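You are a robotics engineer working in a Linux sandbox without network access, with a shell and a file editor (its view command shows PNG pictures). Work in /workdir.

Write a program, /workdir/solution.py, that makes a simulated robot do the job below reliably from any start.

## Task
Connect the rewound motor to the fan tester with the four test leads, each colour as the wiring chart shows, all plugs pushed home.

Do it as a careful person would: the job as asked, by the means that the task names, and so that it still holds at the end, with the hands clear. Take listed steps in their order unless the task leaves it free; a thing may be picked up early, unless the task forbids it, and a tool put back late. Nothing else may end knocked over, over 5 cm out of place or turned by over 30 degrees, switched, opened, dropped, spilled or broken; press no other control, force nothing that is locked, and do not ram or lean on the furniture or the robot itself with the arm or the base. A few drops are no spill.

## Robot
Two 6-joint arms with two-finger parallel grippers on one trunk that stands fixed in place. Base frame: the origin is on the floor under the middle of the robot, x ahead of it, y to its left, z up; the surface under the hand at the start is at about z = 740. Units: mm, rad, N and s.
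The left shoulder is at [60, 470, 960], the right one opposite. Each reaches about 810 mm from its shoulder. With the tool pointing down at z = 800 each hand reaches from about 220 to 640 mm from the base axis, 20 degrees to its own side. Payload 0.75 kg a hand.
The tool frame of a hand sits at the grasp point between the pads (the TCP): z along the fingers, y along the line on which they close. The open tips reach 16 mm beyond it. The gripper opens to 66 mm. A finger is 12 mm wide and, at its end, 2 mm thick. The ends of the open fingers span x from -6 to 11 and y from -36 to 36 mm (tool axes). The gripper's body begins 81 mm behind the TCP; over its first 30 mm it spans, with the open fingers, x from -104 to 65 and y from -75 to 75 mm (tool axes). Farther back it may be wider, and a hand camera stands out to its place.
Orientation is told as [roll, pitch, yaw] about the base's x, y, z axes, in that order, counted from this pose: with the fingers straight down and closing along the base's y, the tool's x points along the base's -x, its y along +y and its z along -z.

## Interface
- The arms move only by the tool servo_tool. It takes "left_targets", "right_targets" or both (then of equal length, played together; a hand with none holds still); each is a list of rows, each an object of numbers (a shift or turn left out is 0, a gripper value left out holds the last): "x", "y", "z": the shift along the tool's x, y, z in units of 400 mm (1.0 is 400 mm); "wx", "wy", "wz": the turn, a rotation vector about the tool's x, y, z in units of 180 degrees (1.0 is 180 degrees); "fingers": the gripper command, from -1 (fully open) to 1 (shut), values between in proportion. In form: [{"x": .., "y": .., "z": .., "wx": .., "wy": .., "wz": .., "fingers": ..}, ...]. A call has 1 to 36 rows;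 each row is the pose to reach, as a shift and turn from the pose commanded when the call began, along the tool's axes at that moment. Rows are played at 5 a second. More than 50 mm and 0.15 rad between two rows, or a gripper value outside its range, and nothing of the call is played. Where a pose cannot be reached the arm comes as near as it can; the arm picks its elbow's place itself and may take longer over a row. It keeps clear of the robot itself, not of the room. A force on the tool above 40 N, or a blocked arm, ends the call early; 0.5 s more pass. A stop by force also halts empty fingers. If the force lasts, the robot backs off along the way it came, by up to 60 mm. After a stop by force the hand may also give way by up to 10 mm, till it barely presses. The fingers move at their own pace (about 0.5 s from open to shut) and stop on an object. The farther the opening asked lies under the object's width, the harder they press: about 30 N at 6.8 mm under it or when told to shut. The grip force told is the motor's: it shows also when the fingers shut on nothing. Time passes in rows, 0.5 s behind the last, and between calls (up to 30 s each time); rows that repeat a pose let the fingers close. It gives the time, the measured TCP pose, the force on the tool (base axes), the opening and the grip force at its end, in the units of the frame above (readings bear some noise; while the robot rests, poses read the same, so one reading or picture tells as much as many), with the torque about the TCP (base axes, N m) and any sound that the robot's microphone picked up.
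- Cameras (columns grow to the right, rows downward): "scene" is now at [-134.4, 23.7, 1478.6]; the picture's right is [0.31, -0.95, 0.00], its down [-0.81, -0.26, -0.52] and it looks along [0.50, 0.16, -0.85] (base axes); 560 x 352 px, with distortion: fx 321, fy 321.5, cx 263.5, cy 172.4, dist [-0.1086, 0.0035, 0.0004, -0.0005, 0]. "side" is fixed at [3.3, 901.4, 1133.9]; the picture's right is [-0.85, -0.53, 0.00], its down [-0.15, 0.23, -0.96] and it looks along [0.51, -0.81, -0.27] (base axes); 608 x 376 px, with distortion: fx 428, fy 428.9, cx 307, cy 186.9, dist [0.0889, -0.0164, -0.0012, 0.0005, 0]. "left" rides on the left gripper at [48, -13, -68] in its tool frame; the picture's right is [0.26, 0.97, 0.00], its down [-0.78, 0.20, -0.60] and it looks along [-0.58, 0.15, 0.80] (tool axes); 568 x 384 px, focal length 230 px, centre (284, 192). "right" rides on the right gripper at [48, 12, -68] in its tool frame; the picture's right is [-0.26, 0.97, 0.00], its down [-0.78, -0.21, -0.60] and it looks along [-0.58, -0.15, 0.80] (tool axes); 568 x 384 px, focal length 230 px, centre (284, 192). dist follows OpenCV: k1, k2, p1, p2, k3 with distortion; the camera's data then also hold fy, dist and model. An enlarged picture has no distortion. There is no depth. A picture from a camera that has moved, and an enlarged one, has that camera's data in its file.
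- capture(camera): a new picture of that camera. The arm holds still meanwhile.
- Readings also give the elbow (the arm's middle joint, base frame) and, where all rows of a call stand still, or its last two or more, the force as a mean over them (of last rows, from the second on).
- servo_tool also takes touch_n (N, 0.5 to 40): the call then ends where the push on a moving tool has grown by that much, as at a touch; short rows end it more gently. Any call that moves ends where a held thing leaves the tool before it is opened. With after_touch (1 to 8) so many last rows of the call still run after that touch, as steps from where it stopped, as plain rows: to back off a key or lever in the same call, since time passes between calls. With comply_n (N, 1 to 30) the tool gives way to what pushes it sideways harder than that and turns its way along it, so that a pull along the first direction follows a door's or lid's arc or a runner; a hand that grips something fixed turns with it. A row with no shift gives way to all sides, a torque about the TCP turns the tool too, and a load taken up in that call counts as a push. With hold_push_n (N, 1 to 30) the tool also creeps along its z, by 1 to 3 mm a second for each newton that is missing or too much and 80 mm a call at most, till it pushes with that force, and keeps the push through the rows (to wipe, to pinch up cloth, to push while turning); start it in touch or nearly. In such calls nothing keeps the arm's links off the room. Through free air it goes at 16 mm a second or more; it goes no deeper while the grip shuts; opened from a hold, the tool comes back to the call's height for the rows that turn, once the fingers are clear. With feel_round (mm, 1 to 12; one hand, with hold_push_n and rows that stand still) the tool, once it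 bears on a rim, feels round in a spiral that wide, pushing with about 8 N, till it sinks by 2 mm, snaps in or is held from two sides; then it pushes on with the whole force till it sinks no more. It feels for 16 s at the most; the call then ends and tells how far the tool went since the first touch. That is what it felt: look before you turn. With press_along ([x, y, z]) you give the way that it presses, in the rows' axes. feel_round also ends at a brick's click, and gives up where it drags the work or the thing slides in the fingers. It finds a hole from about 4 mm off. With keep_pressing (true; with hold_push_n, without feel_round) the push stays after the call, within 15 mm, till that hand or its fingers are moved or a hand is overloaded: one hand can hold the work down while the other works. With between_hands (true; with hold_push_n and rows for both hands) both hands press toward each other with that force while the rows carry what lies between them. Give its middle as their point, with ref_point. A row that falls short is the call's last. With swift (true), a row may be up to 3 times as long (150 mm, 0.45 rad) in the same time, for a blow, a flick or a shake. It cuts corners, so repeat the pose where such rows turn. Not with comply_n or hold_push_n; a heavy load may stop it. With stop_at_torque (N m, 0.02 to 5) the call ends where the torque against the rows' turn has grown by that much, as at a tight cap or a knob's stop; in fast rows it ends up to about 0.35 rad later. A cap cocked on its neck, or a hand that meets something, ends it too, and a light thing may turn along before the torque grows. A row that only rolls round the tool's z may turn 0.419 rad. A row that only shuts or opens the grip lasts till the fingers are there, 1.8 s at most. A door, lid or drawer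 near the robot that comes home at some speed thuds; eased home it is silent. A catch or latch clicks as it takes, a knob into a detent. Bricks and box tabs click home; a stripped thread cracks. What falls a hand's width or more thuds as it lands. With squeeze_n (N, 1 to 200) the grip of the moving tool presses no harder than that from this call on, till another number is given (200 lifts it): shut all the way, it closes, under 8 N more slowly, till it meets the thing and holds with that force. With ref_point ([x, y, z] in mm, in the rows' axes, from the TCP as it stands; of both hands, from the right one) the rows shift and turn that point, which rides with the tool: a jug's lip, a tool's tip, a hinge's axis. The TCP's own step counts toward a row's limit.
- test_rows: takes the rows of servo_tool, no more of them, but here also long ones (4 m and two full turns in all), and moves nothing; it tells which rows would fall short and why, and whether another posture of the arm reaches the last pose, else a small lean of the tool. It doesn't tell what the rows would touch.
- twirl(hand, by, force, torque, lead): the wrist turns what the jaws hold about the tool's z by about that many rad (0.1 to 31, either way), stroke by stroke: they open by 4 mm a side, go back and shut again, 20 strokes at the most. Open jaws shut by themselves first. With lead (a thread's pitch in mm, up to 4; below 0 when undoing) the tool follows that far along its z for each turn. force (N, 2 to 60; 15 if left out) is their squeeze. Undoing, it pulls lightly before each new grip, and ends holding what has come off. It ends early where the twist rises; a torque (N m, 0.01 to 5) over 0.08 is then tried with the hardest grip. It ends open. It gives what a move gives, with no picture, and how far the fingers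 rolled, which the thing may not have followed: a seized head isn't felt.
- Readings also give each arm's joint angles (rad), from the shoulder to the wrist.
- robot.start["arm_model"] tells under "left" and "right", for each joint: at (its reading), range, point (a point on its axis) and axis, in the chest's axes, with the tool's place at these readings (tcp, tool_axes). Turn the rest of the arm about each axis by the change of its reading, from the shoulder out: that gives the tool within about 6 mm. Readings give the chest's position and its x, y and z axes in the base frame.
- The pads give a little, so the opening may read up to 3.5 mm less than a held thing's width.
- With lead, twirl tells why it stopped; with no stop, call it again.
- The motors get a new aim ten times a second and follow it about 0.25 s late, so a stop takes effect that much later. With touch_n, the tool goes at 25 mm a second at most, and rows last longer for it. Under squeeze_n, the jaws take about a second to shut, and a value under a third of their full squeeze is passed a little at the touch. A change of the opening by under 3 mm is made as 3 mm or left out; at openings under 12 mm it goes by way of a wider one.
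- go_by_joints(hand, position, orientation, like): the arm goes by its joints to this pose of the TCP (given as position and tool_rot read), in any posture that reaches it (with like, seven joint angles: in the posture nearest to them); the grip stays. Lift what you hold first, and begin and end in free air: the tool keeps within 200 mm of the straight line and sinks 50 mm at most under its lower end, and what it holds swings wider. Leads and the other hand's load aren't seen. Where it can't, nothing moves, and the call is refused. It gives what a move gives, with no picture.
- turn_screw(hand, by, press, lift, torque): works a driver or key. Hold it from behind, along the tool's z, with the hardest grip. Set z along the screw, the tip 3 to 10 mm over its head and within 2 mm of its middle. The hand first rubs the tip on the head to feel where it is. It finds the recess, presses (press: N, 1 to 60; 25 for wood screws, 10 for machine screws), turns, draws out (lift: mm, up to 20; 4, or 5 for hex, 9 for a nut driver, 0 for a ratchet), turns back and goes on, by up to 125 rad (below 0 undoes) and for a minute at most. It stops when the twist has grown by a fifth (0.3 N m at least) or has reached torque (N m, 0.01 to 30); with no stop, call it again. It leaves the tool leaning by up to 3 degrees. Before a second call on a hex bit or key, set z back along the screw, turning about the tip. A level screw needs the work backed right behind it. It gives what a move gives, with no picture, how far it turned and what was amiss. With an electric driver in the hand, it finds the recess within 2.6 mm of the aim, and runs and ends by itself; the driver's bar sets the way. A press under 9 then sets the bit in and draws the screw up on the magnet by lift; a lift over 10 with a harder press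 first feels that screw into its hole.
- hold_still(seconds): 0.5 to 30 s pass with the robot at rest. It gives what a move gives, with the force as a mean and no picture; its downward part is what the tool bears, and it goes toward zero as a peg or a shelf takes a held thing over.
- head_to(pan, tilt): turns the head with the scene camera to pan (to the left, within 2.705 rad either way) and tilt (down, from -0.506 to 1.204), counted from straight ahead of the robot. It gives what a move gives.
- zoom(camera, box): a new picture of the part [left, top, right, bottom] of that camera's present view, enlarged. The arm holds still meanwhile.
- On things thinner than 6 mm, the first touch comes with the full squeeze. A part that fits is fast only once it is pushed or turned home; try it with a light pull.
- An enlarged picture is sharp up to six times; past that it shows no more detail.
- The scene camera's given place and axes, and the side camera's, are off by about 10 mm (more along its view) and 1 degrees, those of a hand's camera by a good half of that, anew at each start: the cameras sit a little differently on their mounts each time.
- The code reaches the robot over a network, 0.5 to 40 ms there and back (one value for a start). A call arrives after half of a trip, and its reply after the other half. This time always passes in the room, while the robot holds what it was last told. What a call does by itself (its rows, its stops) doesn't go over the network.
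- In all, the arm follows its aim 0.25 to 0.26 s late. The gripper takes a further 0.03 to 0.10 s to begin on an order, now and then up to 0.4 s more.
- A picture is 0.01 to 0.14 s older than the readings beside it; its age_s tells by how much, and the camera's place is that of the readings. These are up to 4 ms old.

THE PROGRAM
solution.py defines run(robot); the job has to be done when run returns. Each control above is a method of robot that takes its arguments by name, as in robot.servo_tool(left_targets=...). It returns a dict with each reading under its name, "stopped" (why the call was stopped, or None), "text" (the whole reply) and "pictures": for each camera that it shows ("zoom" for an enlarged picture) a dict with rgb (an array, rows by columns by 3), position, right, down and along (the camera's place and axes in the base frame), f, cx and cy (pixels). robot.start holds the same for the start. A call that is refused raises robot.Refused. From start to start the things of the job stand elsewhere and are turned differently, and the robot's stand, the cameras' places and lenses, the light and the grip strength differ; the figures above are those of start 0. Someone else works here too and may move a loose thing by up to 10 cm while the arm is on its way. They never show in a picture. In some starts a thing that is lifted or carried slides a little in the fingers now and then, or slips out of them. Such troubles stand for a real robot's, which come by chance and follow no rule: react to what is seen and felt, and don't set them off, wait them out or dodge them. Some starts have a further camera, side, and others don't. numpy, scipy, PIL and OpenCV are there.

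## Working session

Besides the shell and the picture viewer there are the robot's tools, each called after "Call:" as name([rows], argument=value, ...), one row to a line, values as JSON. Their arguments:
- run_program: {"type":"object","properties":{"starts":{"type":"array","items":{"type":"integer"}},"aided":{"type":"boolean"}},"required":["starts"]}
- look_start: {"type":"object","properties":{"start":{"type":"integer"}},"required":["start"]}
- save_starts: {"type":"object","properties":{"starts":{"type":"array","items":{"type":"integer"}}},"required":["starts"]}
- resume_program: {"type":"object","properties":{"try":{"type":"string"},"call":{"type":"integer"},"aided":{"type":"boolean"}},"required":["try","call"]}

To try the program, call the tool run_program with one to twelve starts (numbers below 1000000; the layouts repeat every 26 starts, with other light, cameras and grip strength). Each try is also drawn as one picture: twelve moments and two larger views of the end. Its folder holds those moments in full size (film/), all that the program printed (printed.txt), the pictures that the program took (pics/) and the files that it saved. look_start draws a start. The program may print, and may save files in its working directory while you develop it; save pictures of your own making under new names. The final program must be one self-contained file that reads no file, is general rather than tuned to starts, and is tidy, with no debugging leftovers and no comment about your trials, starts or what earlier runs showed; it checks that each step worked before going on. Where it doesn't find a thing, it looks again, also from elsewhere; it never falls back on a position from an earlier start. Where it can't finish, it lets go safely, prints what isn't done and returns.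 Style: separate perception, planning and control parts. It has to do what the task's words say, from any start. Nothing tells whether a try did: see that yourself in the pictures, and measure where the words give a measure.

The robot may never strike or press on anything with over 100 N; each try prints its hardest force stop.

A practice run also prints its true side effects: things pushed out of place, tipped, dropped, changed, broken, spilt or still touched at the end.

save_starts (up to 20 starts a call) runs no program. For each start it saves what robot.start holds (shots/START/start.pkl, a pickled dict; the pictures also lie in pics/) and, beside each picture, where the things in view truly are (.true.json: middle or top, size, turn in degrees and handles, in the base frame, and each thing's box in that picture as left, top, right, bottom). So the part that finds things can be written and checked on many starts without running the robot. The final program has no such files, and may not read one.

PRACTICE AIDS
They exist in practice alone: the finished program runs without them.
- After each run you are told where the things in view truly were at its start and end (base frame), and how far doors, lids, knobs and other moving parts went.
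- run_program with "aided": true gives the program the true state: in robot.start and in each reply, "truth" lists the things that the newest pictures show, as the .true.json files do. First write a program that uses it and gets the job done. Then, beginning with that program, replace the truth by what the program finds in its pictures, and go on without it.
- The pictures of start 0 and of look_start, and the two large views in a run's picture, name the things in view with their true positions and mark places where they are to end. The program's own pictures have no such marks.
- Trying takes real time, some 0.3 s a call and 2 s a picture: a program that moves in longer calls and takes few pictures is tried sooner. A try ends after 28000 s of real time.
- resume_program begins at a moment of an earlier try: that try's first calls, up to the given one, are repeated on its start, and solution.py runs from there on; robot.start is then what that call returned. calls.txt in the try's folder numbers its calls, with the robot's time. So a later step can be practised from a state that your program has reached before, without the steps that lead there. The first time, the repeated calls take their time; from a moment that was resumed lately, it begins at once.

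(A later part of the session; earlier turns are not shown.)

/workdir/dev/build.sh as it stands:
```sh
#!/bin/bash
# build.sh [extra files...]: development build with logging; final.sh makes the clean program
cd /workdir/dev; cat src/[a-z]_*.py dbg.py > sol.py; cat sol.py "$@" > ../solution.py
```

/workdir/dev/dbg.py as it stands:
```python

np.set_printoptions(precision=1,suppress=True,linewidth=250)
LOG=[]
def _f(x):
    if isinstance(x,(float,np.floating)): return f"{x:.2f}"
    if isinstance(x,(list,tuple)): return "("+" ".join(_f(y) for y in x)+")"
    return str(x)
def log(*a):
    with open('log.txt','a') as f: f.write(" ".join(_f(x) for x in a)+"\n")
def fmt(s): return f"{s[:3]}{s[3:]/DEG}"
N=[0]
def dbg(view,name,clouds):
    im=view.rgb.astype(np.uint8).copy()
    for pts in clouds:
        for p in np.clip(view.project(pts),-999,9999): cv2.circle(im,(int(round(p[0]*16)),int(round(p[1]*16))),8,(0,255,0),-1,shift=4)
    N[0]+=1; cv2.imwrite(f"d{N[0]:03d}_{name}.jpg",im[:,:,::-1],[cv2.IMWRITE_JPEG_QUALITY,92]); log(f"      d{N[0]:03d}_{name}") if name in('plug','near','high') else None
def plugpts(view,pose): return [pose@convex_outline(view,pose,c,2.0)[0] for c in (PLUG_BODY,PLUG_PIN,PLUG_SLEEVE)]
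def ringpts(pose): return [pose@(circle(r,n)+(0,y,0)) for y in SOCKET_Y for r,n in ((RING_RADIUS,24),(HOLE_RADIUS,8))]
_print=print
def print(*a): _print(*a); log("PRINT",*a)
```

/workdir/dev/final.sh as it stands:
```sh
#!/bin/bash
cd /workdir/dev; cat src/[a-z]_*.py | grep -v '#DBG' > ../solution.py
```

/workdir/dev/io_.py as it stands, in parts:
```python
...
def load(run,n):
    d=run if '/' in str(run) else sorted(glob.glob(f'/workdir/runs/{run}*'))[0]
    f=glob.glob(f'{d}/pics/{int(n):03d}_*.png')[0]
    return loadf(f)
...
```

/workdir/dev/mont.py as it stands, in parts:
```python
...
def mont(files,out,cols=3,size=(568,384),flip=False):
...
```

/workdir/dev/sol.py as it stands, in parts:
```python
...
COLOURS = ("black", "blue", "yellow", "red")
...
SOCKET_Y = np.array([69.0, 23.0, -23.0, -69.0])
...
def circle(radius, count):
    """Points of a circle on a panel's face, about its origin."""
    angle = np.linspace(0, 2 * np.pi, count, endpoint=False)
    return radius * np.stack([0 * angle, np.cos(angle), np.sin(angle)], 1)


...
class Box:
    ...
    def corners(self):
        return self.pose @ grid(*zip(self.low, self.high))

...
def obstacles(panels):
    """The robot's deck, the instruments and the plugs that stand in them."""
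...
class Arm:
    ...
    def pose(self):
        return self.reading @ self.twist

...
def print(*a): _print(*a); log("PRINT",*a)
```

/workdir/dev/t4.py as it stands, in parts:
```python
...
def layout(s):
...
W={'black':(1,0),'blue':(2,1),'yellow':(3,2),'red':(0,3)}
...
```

```bash
cd /workdir/runs; ls 017_start1 | grep -v "^d[0-9]" ; ls 017_start1/film; sed -n 200,222p 017_start1/log.txt | cut -c1-170; sed -n 284,312p 017_start1/log.txt | cut -c1-170;  sed -n 118,152p 017_start1/log.txt | cut -c1-170
```

```text
calls.txt
film
film.png
log.txt
pics
printed.txt
solution.py
00_0s.png
01_43s.png
02_77s.png
03_122s.png
04_177s.png
05_270s.png
06_384s.png
07_539s.png
08_754s.png
09_893s.png
10_1047s.png
11_1203s.png
track motor 0.99 [0. 0. 0.][0. 0. 0.]
track tester 0.99 [ 0. -0.  0.][ 0.  0. -0.]
lying blue ((1.22 [379.5 186.5] 103.00))
CHOICE blue motor 2.79 (left 20.00 -5.00 0.00)
sight ((1.19 [-5.5 26.   0. ] 5.00))
refit [372.5 213.6 744.4] [108.3  -0.4   0.4] 0.28 45
      d046_plug
refit [379.9 203.3 755.9] [103.   -2.4  -0.1] 0.44 79
      d047_plug
refit [381.7 200.9 756.9] [102.7  -2.3   0.1] 0.43 67
      d048_plug
   stopped: stopped in row 5 (left hand): the force on the tool changed by as much as was asked; the commanded pose now lies on the row's line, as far along as the tool g
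refit [383.  199.7 755.6] [102.   -0.    0.4] 0.11 15
      d049_plug
astride -0.97 -0.76 3.64 [ 1.4 -1.  -2.8]
width 0.00 [-0.4  1.4 -0.1]
PRINT Setback: the fingers did not close on the blue plug alone.
track motor 0.99 [0. 0. 0.][0. 0. 0.]
track tester 0.98 [ 0. -0.  0.][ 0.  0. -0.]
lying blue ((1.20 [386.5 187. ] 105.50))
CHOICE blue motor 3.69 (left 20.00 -10.00 -15.00)
sight ((1.16 [-2.5 27.5  0. ] -2.50))
refit [383.6 214.1 745.4] [107.2   1.1  -0.5] 0.90 147
track tester 0.98 [ 0. -0.  0.][ 0.  0. -0.]
lying yellow ((1.30 [376. 374.] 77.00) (1.30 [ 276. -145.] -98.00))
CHOICE yellow tester 3.05 (right 25.00 -10.00 0.00)
sight ((1.15 [-18.   8.   0.] -5.50))
refit [ 259.  -135.4  743.9] [-100.5   -3.5   -0.8] 0.79 143
      d072_plug
refit [ 260.  -133.8  742.9] [-99.9  -0.    0. ] 0.03 6
      d073_plug
refit [ 256.6 -133.9  743.5] [-102.     0.1   -0. ] 0.19 28
      d074_plug
   stopped: stopped in row 2 (right hand): the force on the tool changed by as much as was asked; the commanded pose now lies on the row's line, as far along as the tool 
refit [ 256.9 -135.7  744.7] [-101.6   -0.3   -0.3] 0.25 34
      d075_plug
astride 0.71 0.49 13.26 [-0.2  2.6  3.4]
refit [ 255.6 -135.9  745. ] [-102.2   -0.2   -0.4] 0.26 38
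      d076_plug
   stopped: stopped in row 3 (right hand): the force on the tool changed by as much as was asked; the commanded pose now lies on the row's line, as far along as the tool 
refit [ 257.4 -135.9  744.7] [-102.    -0.4   -0.3] 0.26 35
      d077_plug
astride -0.75 -0.05 13.26 [0.9 2.8 2.7]
refit [ 255.3 -136.   745.1] [-101.6   -0.2   -0.4] 0.28 41
      d078_plug
   stopped: stopped in row 2 (right hand): the force on the tool changed by as much as was asked; the commanded pose now lies on the row's line, as far along as the tool 
refit [ 257.2 -135.7  744.6] [-102.    -0.3   -0.3] 0.26 36
      d079_plug
astride 0.31 0.15 13.49 [0.4 0.2 1.8]
PRINT Setback: the fingers did not get astride the yellow plug.
track motor 0.98 [0. 0. 0.][0. 0. 0.]
track tester 0.98 [ 0. -0.  0.][ 0.  0. -0.]
track tester 0.99 [ 0. -0.  0.][ 0.  0. -0.]
lying blue ((1.28 [ 461.  -313.5] -76.50) (1.22 [393.5 188. ] 98.50))
CHOICE blue tester 2.67 (right 25.00 10.00 0.00)
sight ((1.15 [-3.5 12.   0. ] -5.00))
refit [ 458.9 -304.3  737. ] [-82.6  -2.1   1.7] 1.00 187
      d019_plug
refit [ 461.2 -307.8  739.8] [-82.9  -0.7   2.4] 1.00 162
      d020_plug
refit [ 462.  -309.9  740.9] [-83.   -0.8   2.5] 1.00 141
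      d021_plug
   stopped: stopped in row 6 (right hand): the force on the tool changed by as much as was asked; the commanded pose now lies on the row's line, as far along as the tool 
refit [ 462.4 -311.   741.5] [-83.3  -0.7   2.7] 1.00 123
      d022_plug
astride -1.82 1.29 1.23 [1.  1.1 3.1]
width 11.90 [0.9 1.1 1.1]
held [ 0.9 -0.1 -1.2][ 0.   1.8 -0. ] abs [ 2.8 -0.1 -2.8][ 0.   6.8 -0. ] 0.98 52
track tester 0.99 [ 0. -0.  0.][ 0.  0. -0.]
insertion 1.10 0.00
      d024_high
lookout 0.76 [ 2.4 16.6 -5. ][2.2 2.9 0.9] 0.98 266
twist [0. 0. 0.][ 2.3 -3.  -0.3]
held [-0.8 -0.   0.5][ 0.   1.6 -0. ] abs [ 2.1 -0.1 -2.2][ 0.   8.4 -0. ] 1.00 53
      d026_near
measure [-0.4 -0.3  1.1][ 0.5 -0.1 -0.1] 0.98 134
  tip [-16.    2.1   1. ]
  edge [-5.2  0.4 -1.6] [-0.3 -0.1  0. ]
  edge [-4.2 -1.  -2.1] [-0.   0.1 -0. ]
  edge [-5.6 -0.5  0.1] [ 0.1  0.1 -0. ]
held [-0.2 -0.  -0.1][-0.   1.6  0. ] abs [ 1.8 -0.2 -2.3][0.  9.9 0. ] 1.00 54
      d029_near
measure [ 0.8 -0.5 -0.2][-0.2 -0.1 -0.5] 0.94 135
  tip [-6.6  0.2 -0.4]
entered? [1.2 4.2 0.4] [-10.8 -12.5   3.5]
held [ 0.2 -0.  -0.1][-0. -0.  0.] abs [ 2.  -0.2 -2.4][0.  9.9 0. ] 1.00 53
      d032_near
```

```bash
cd /workdir/dev; cat mont.py; python3 -c "
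from mont import mont
import glob
R='../runs/017_start1/'
f=[glob.glob(R+'d%03d*'%n)[0] for n in (46,47,72,73,74,75)]
mont(f,'v/m.png',3,(520,352))
"
```

```text
import sys, cv2, numpy as np, glob, os
def mont(files,out,cols=3,size=(568,384),flip=False):
    ims=[]
    for f in files:
        im=cv2.imread(f) if isinstance(f,str) else f
        if flip: im=im[::-1,::-1].copy()
        s=min(size[0]/im.shape[1],size[1]/im.shape[0])
        if abs(s-1)>0.03 or s<1: im=cv2.resize(im,(int(im.shape[1]*s),int(im.shape[0]*s)),interpolation=cv2.INTER_AREA)
        c=np.zeros((size[1],size[0],3),np.uint8); c[:im.shape[0],:im.shape[1]]=im[:size[1],:size[0]]
        if isinstance(f,str): cv2.putText(c,os.path.basename(f)[:-4],(3,size[1]-6),0,0.5,(0,255,255),1)
        ims.append(c)
    while len(ims)%cols: ims.append(np.zeros_like(ims[0]))
    cv2.imwrite(out,np.vstack([np.hstack(ims[i:i+cols]) for i in range(0,len(ims),cols)]))
if __name__=='__main__':
    run=sys.argv[1]; nums=sys.argv[2].split(',')
    d=glob.glob(f'/workdir/runs/{run}*')[0]
    files=[]
    for n in nums: files+=sorted(glob.glob(f'{d}/pics/{int(n):03d}_*.png'))
    cols=int(sys.argv[3]) if len(sys.argv)>3 else 3
    sc=float(sys.argv[4]) if len(sys.argv)>4 else 1
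    mont(files,'/workdir/dev/v/m.png',cols,(int(568*sc),int(384*sc)))
```

View /workdir/dev/v/m.png

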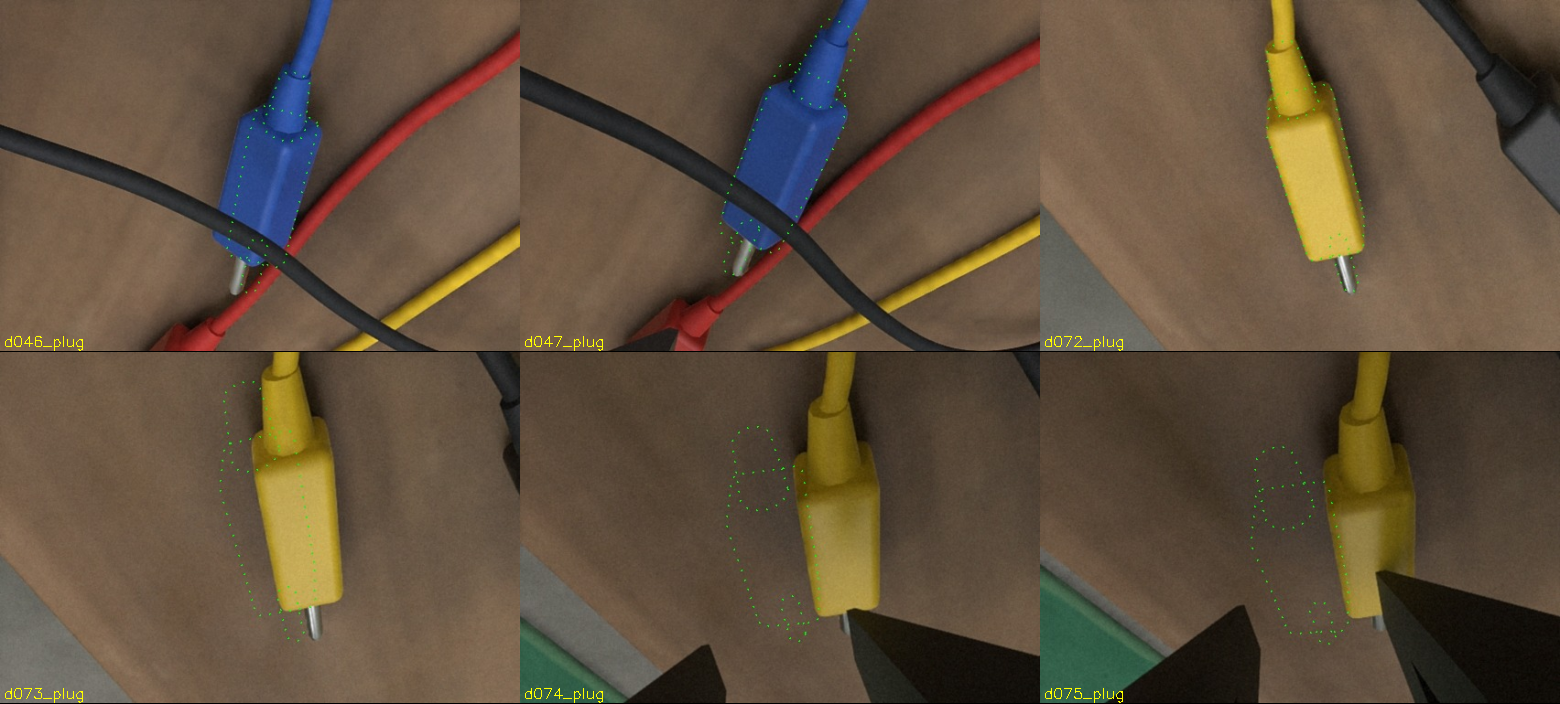

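View /workdir/runs/017_start1/film.png

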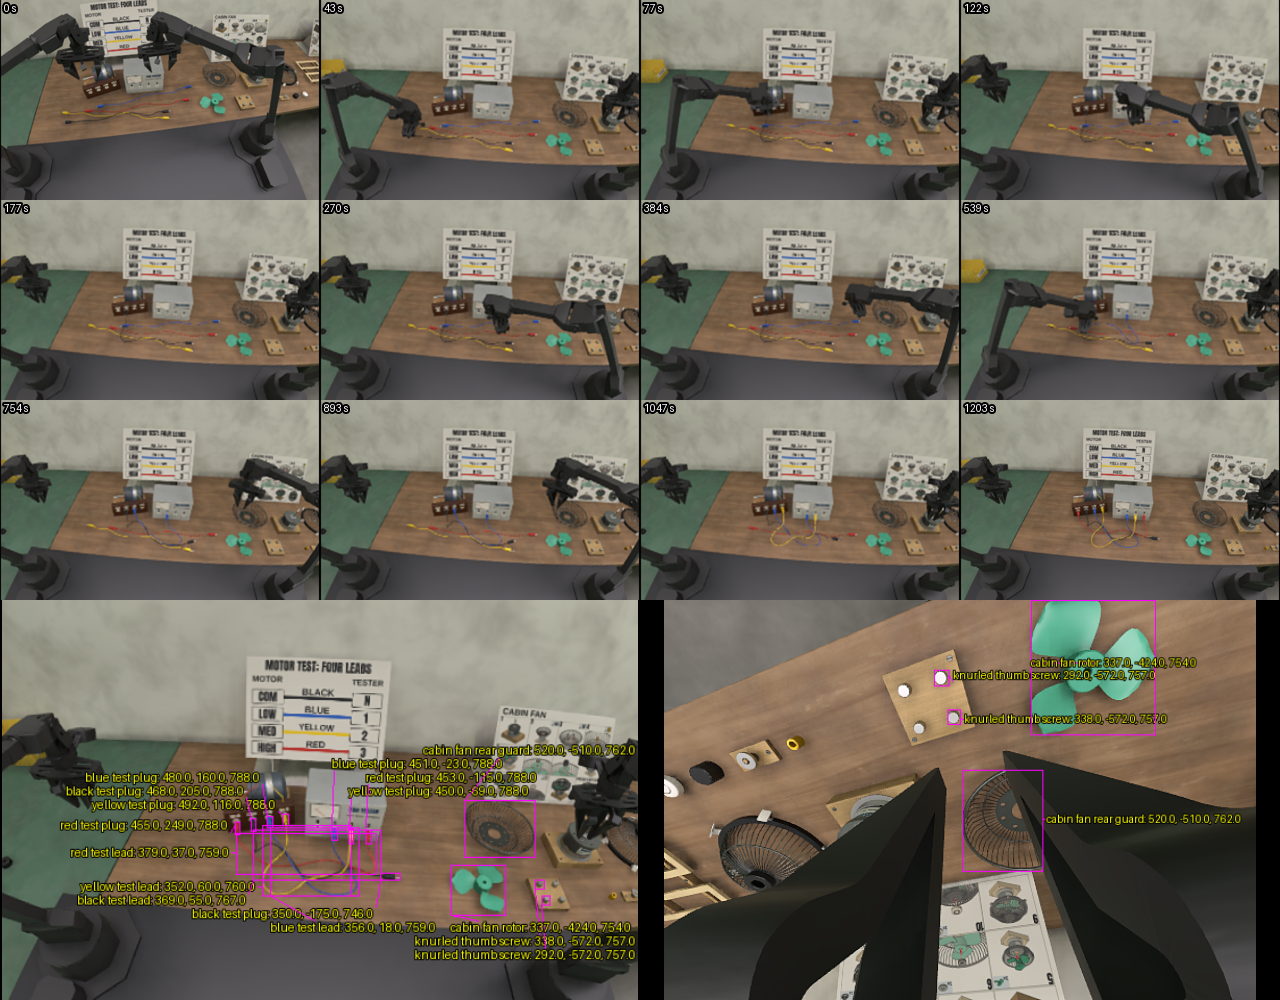

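```bash
cd /workdir/dev; cat t6.py | head -40; cat io_.py; ls ../shots/0 ../shots/0/pics; python3 -c "
import json
t=json.load(open('../shots/0/pics/000_scene.true.json')) if True else 0
print(type(t)); 
T=t['things'] if isinstance(t,dict) else t
for x in T[:30]: print(x)
" 2>&1 | cut -c1-220 | head -20
```

```text
import sys; sys.path.insert(0,'/workdir')
from t4 import *
for s in range(20):
    P,L=layout(s); t0=time.time(); o=[]
    for c in COLOURS:
        for n,k in zip(('motor','tester'),W[c]):
            pl=[p for p in L[c] if (p.position[1]>100)==(n=='motor')]
            if n not in P or not pl: o.append('?'); continue
            B=obstacles(P.values())
            cost,g=plan_connection(pl[0],P[n].pose,k,B)
            if cost==np.inf: o.append(f'NONE{c[:3]}{pl[0].position[:2]}h{pl[0].heading/DEG:.0f}'); continue
            ic,roll=plan_insertion(g.side,g.held,P[n].pose,k,B)
            legs=[(PARKING[g.side],g.standoff(pl[0])),(g.tool(pl[0],70),lookout(P[n].pose,k,roll)@g.held.inverse),(facing(P[n].pose,k,roll,-14)@g.held.inverse@Pose((0,0,-70)),PARKING[g.side])]
            rs=[plan_route(g.side,a,b,B) for a,b in legs]
            P[n].plugs[k]=c
            o.append(f'{g.side[0]}{cost:.1f}'+(f'[t{g.tilt/DEG:.0f} r{g.roll/DEG:.0f} s{g.skew/DEG:.0f} i{roll/DEG:.0f}]' if cost>4 else '')+'/'+','.join(f'{min(clearance(g.side,p,B) for p in r):.0f}' for r in rs))
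    print(s,*o,f'{time.time()-t0:.0f}s')
import json, cv2, glob, numpy as np, pickle
def load(run,n):
    d=run if '/' in str(run) else sorted(glob.glob(f'/workdir/runs/{run}*'))[0]
    f=glob.glob(f'{d}/pics/{int(n):03d}_*.png')[0]
    return loadf(f)
def loadf(f):
    p=json.load(open(f[:-4]+'.json'))
    for k in ['position','right','down','along','dist']:
        if k in p: p[k]=np.array(p[k],float)
    p['rgb']=cv2.imread(f)[:,:,::-1].copy()
    return p
def start(s): return pickle.load(open(f'/workdir/shots/{s}/start.pkl','rb'))
def things(s):
    th={}
    for f in glob.glob(f'/workdir/shots/{s}/pics/*.true.json'):
        for t in json.load(open(f))['things']: th[(t['name'],tuple(t['centre']))]=t
    return list(th.values())
def save(name,rgb,scale=1):
    if scale!=1: rgb=cv2.resize(rgb,None,fx=scale,fy=scale,interpolation=cv2.INTER_CUBIC)
    cv2.imwrite(f'/workdir/dev/v/{name}.png',rgb[:,:,::-1] if rgb.ndim==3 else rgb)
../shots/0:
pics
start.pkl

../shots/0/pics:
000_left.json
000_left.png
000_left.true.json
000_right.json
000_right.png
000_right.true.json
000_scene.json
000_scene.png
000_scene.true.json
000_side.json
000_side.png
000_side.true.json
<class 'dict'>
{'name': 'yellow test lead', 'centre': [472.0, 235.0, 743.0], 'corners': [[441.0, 473.0, 746.0], [503.0, -4.0, 746.0], [503.0, -4.0, 746.0], [441.0, 473.0, 746.0]], 'top_z': 746.0, 'box': [178, 102, 335, 123]}
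{'name': 'yellow test plug', 'centre': [443.0, 498.0, 746.0], 'size': [13.0, 13.0, 54.0], 'yaw': -48.0, 'tilt': 90, 'foot_top_z': [740.0, 753.0], 'box': [163, 96, 179, 105]}
{'name': 'yellow test plug', 'centre': [505.0, -28.0, 746.0], 'size': [13.0, 13.0, 54.0], 'yaw': -42.0, 'tilt': 90, 'foot_top_z': [740.0, 753.0], 'box': [335, 120, 353, 127]}
{'name': 'black test lead', 'centre': [337.0, 149.0, 743.0], 'corners': [[315.0, -84.0, 746.0], [315.0, -84.0, 746.0], [360.0, 384.0, 746.0], [360.0, 384.0, 746.0]], 'top_z': 746.0, 'box': [193, 129, 352, 183]}
{'name': 'black test plug', 'centre': [362.0, 409.0, 746.0], 'size': [13.0, 13.0, 54.0], 'yaw': -102.0, 'tilt': 90, 'foot_top_z': [740.0, 753.0], 'box': [178, 123, 194, 130]}
{'name': 'black test plug', 'centre': [313.0, -109.0, 746.0], 'size': [13.0, 13.0, 54.0], 'yaw': -33.0, 'tilt': 90, 'foot_top_z': [740.0, 753.0], 'box': [352, 182, 372, 191]}
{'name': 'red test lead', 'centre': [381.0, 112.0, 743.0], 'corners': [[354.0, -133.0, 746.0], [354.0, -133.0, 746.0], [412.0, 358.0, 746.0], [412.0, 358.0, 746.0]], 'top_z': 746.0, 'box': [208, 117, 373, 176]}
{'name': 'red test plug', 'centre': [415.0, 383.0, 746.0], 'size': [13.0, 13.0, 54.0], 'yaw': -129.0, 'tilt': 90, 'foot_top_z': [740.0, 753.0], 'box': [193, 111, 210, 120]}
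{'name': 'red test plug', 'centre': [351.0, -158.0, 746.0], 'size': [13.0, 13.0, 54.0], 'yaw': -26.0, 'tilt': 90, 'foot_top_z': [740.0, 753.0], 'box': [372, 173, 392, 183]}
{'name': 'blue test lead', 'centre': [478.0, 146.0, 743.0], 'corners': [[471.0, -89.0, 746.0], [471.0, -89.0, 746.0], [482.0, 382.0, 746.0], [482.0, 382.0, 746.0]], 'top_z': 746.0, 'box': [211, 98, 362, 138]}
{'name': 'blue test plug', 'centre': [476.0, 406.0, 746.0], 'size': [13.0, 13.0, 54.0], 'yaw': 172.0, 'tilt': 90, 'foot_top_z': [740.0, 753.0], 'box': [193, 96, 211, 102]}
{'name': 'blue test plug', 'centre': [471.0, -114.0, 746.0], 'size': [13.0, 13.0, 54.0], 'yaw': 7.0, 'tilt': 90, 'foot_top_z': [740.0, 753.0], 'box': [362, 135, 380, 144]}
{'name': 'rewound motor', 'centre': [608.0, 296.0, 805.0], 'size': [200.0, 145.0, 129.0], 'yaw': -82.0, 'tilt': 0, 'foot_top_z': [740.0, 869.0], 'box': [211, 40, 283, 98]}
{'name': 'cabin fan rotor', 'centre': [387.0, -324.0, 754.0], 'size': [141.0, 143.0, 28.0], 'yaw': -50.0, 'tilt': 0, 'foot_top_z': [740.0, 768.0], 'box': [413, 163, 465, 211]}
{'name': 'fan tester', 'centre': [626.0, 34.0, 815.0], 'size': [210.0, 130.0, 150.0], 'yaw': -104.0, 'tilt': 0, 'foot_top_z': [740.0, 890.0], 'box': [291, 31, 371, 118]}
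```

```bash
cd /workdir/dev; cat t4.py | head -30; cat > lay.py <<'E'
from t4 import *
ims=[]
COL={'black':(0,0,0),'blue':(255,60,0),'yellow':(0,190,230),'red':(0,0,255)}
for s in range(20):
    P,L=layout(s); im=np.full((200,360,3),230,np.uint8)
    px=lambda p:(int((560-p[1])*0.38),int((700-p[0])*0.38))
    for b in obstacles(P.values())[1:]:
        c=b.corners[[0,2,6,4]]; cv2.polylines(im,[np.array([px(p) for p in c])],True,(90,90,90),1)
    for n,p in P.items():
        for c in COLOURS:
            k=W[c][0 if n=='motor' else 1]; cv2.circle(im,px(p.pose@(0,SOCKET_Y[k],0)),3,COL[c],-1)
    for c in COLOURS:
        for p in L[c]: cv2.line(im,px(p@(-15,0,0)),px(p@(22,0,0)),COL[c],4)
        if len(L[c])==2: cv2.line(im,px(L[c][0].position),px(L[c][1].position),COL[c],1)
    cv2.putText(im,str(s),(3,14),0,0.5,(0,0,0),1); im[:,-1]=0; im[-1]=0; ims.append(im)
cv2.imwrite('v/m.png',np.vstack([np.hstack(ims[i:i+4]) for i in range(0,20,4)]))
E
./build.sh; python3 lay.py
```

```text
from io_ import *; from sol import *; from t2 import truepanel
import re,time
np.set_printoptions(precision=0,suppress=True,linewidth=200)
def layout(s):
    T=things(s); P={}
    for f in glob.glob(f'/workdir/runs/*_start{s}/*.txt'): pass
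    for t in T:
        if t['name'] in('rewound motor','fan tester'):
            p=truepanel(t); p.position[2]=SOCKET_Z; n=t['name'].split()[1]; P[n]=Panel(n,p,None,None)
    L={}
    for c in COLOURS:
        lead=[t for t in T if t['name']==c+' test lead']; L[c]=[]
        for t in T:
            if t['name']==c+' test plug':
                ce=np.array(t['centre']); h=np.pi/2*np.sign(ce[1]-100)
                if lead:
                    k=min(np.array(lead[0]['corners']),key=lambda k:np.linalg.norm(k-ce))
                    if np.linalg.norm(k-ce)<35: h=np.arctan2(*(ce-k)[1::-1])
                if all(np.linalg.norm(ce-p.position)>5 for p in L[c]): L[c].append(level_pose(*ce[:2],PLUG_Z,h))
    return P,L
W={'black':(1,0),'blue':(2,1),'yellow':(3,2),'red':(0,3)}
if __name__=='__main__':
  for s in range(20):
    P,L=layout(s); t0=time.time(); o=[]
    for c in COLOURS:
        for n,k in zip(('motor','tester'),W[c]):
            pl=[p for p in L[c] if (p.position[1]>100)==(n=='motor')]
            if n not in P or not pl: o.append('?'); continue
            r=plan_connection(pl[0],P[n],k,obstacles(P.values())); P[n].plugs[k]=c
            if not r: o.append(f'NONE{c[:3]}{pl[0].position[:2]}h{pl[0].heading/DEG:.0f}'); continue
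```

View /workdir/dev/v/m.png

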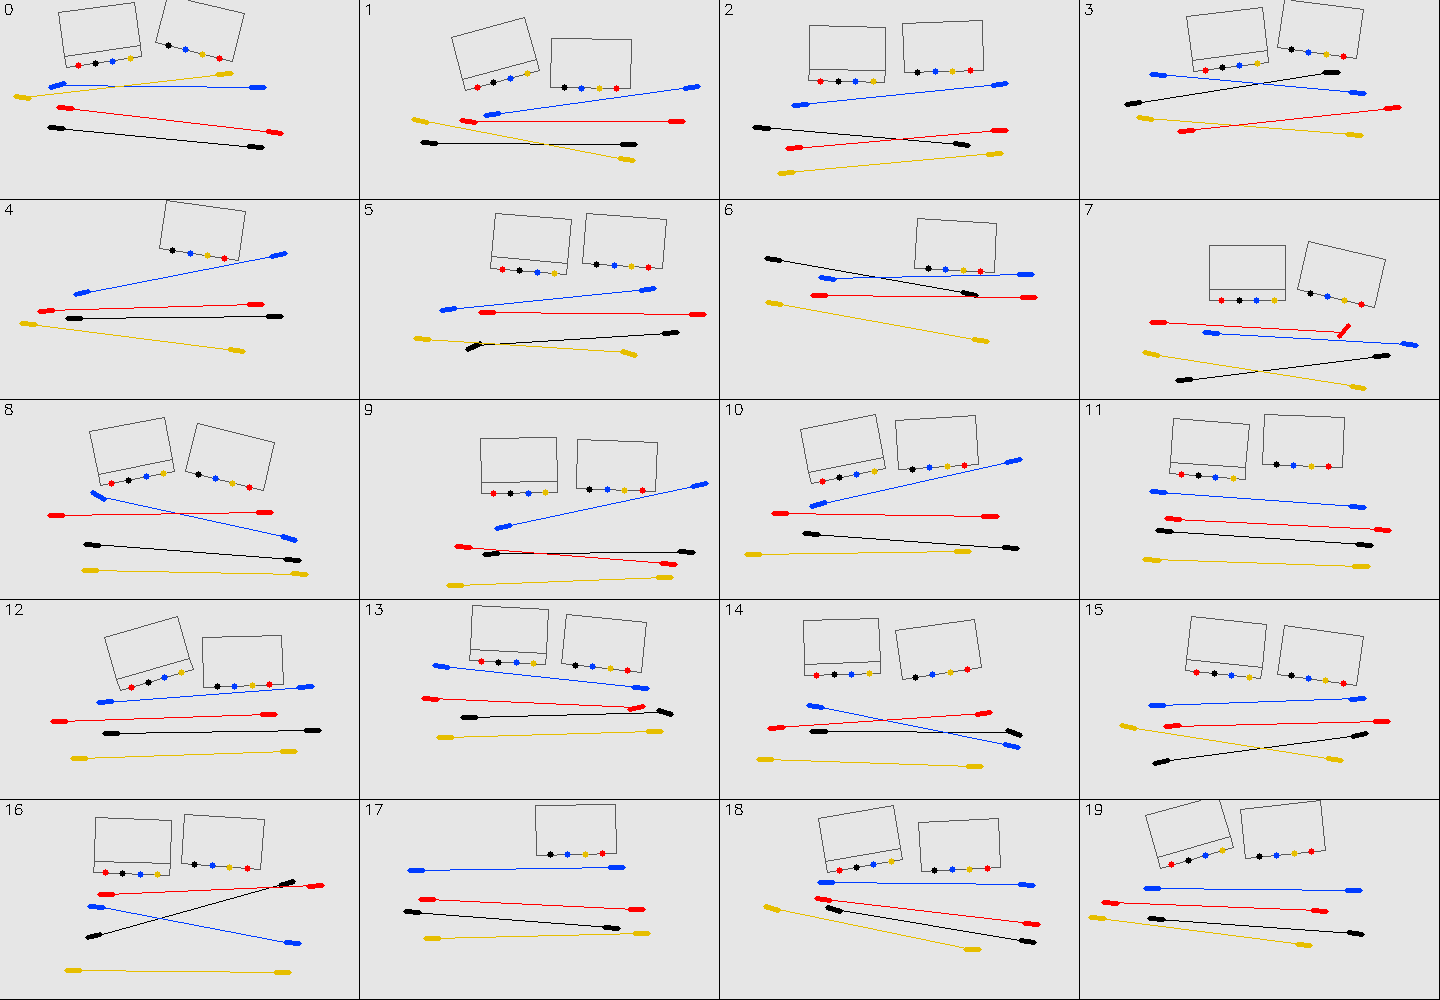

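```bash
cd /workdir/dev; grep -n "near" ../runs/017_start1/log.txt | tr '\n' ' ' | tr -s ' ' | cut -c1-900; python3 -c "
from mont import mont
import glob,cv2
R='../runs/017_start1/'
f=[cv2.resize(cv2.imread(glob.glob(R+'d%03d*'%n)[0]),None,fx=1.4,fy=1.4,interpolation=cv2.INTER_CUBIC) for n in (8,11,17,29)]
mont(f,'v/m.png',2,(795,538))
"
```

```text
29: d008_near 37: d011_near 42: d014_near 70: d017_near 140: d026_near 147: d029_near 152: d032_near 161: d035_near 166: d038_near 171: d041_near 195: d044_near 252: d061_near 258: d064_near 263: d067_near 278: d070_near 446: d119_near 454: d122_near 459: d125_near 466: d128_near 471: d131_near 478: d134_near 486: d137_near 491: d140_near 517: d143_near 545: d152_near 553: d155_near 558: d158_near 570: d161_near 598: d170_near 603: d173_near 608: d176_near 622: d179_near 656: d190_near 664: d193_near 672: d196_near 680: d199_near 685: d202_near 717: d205_near 
```

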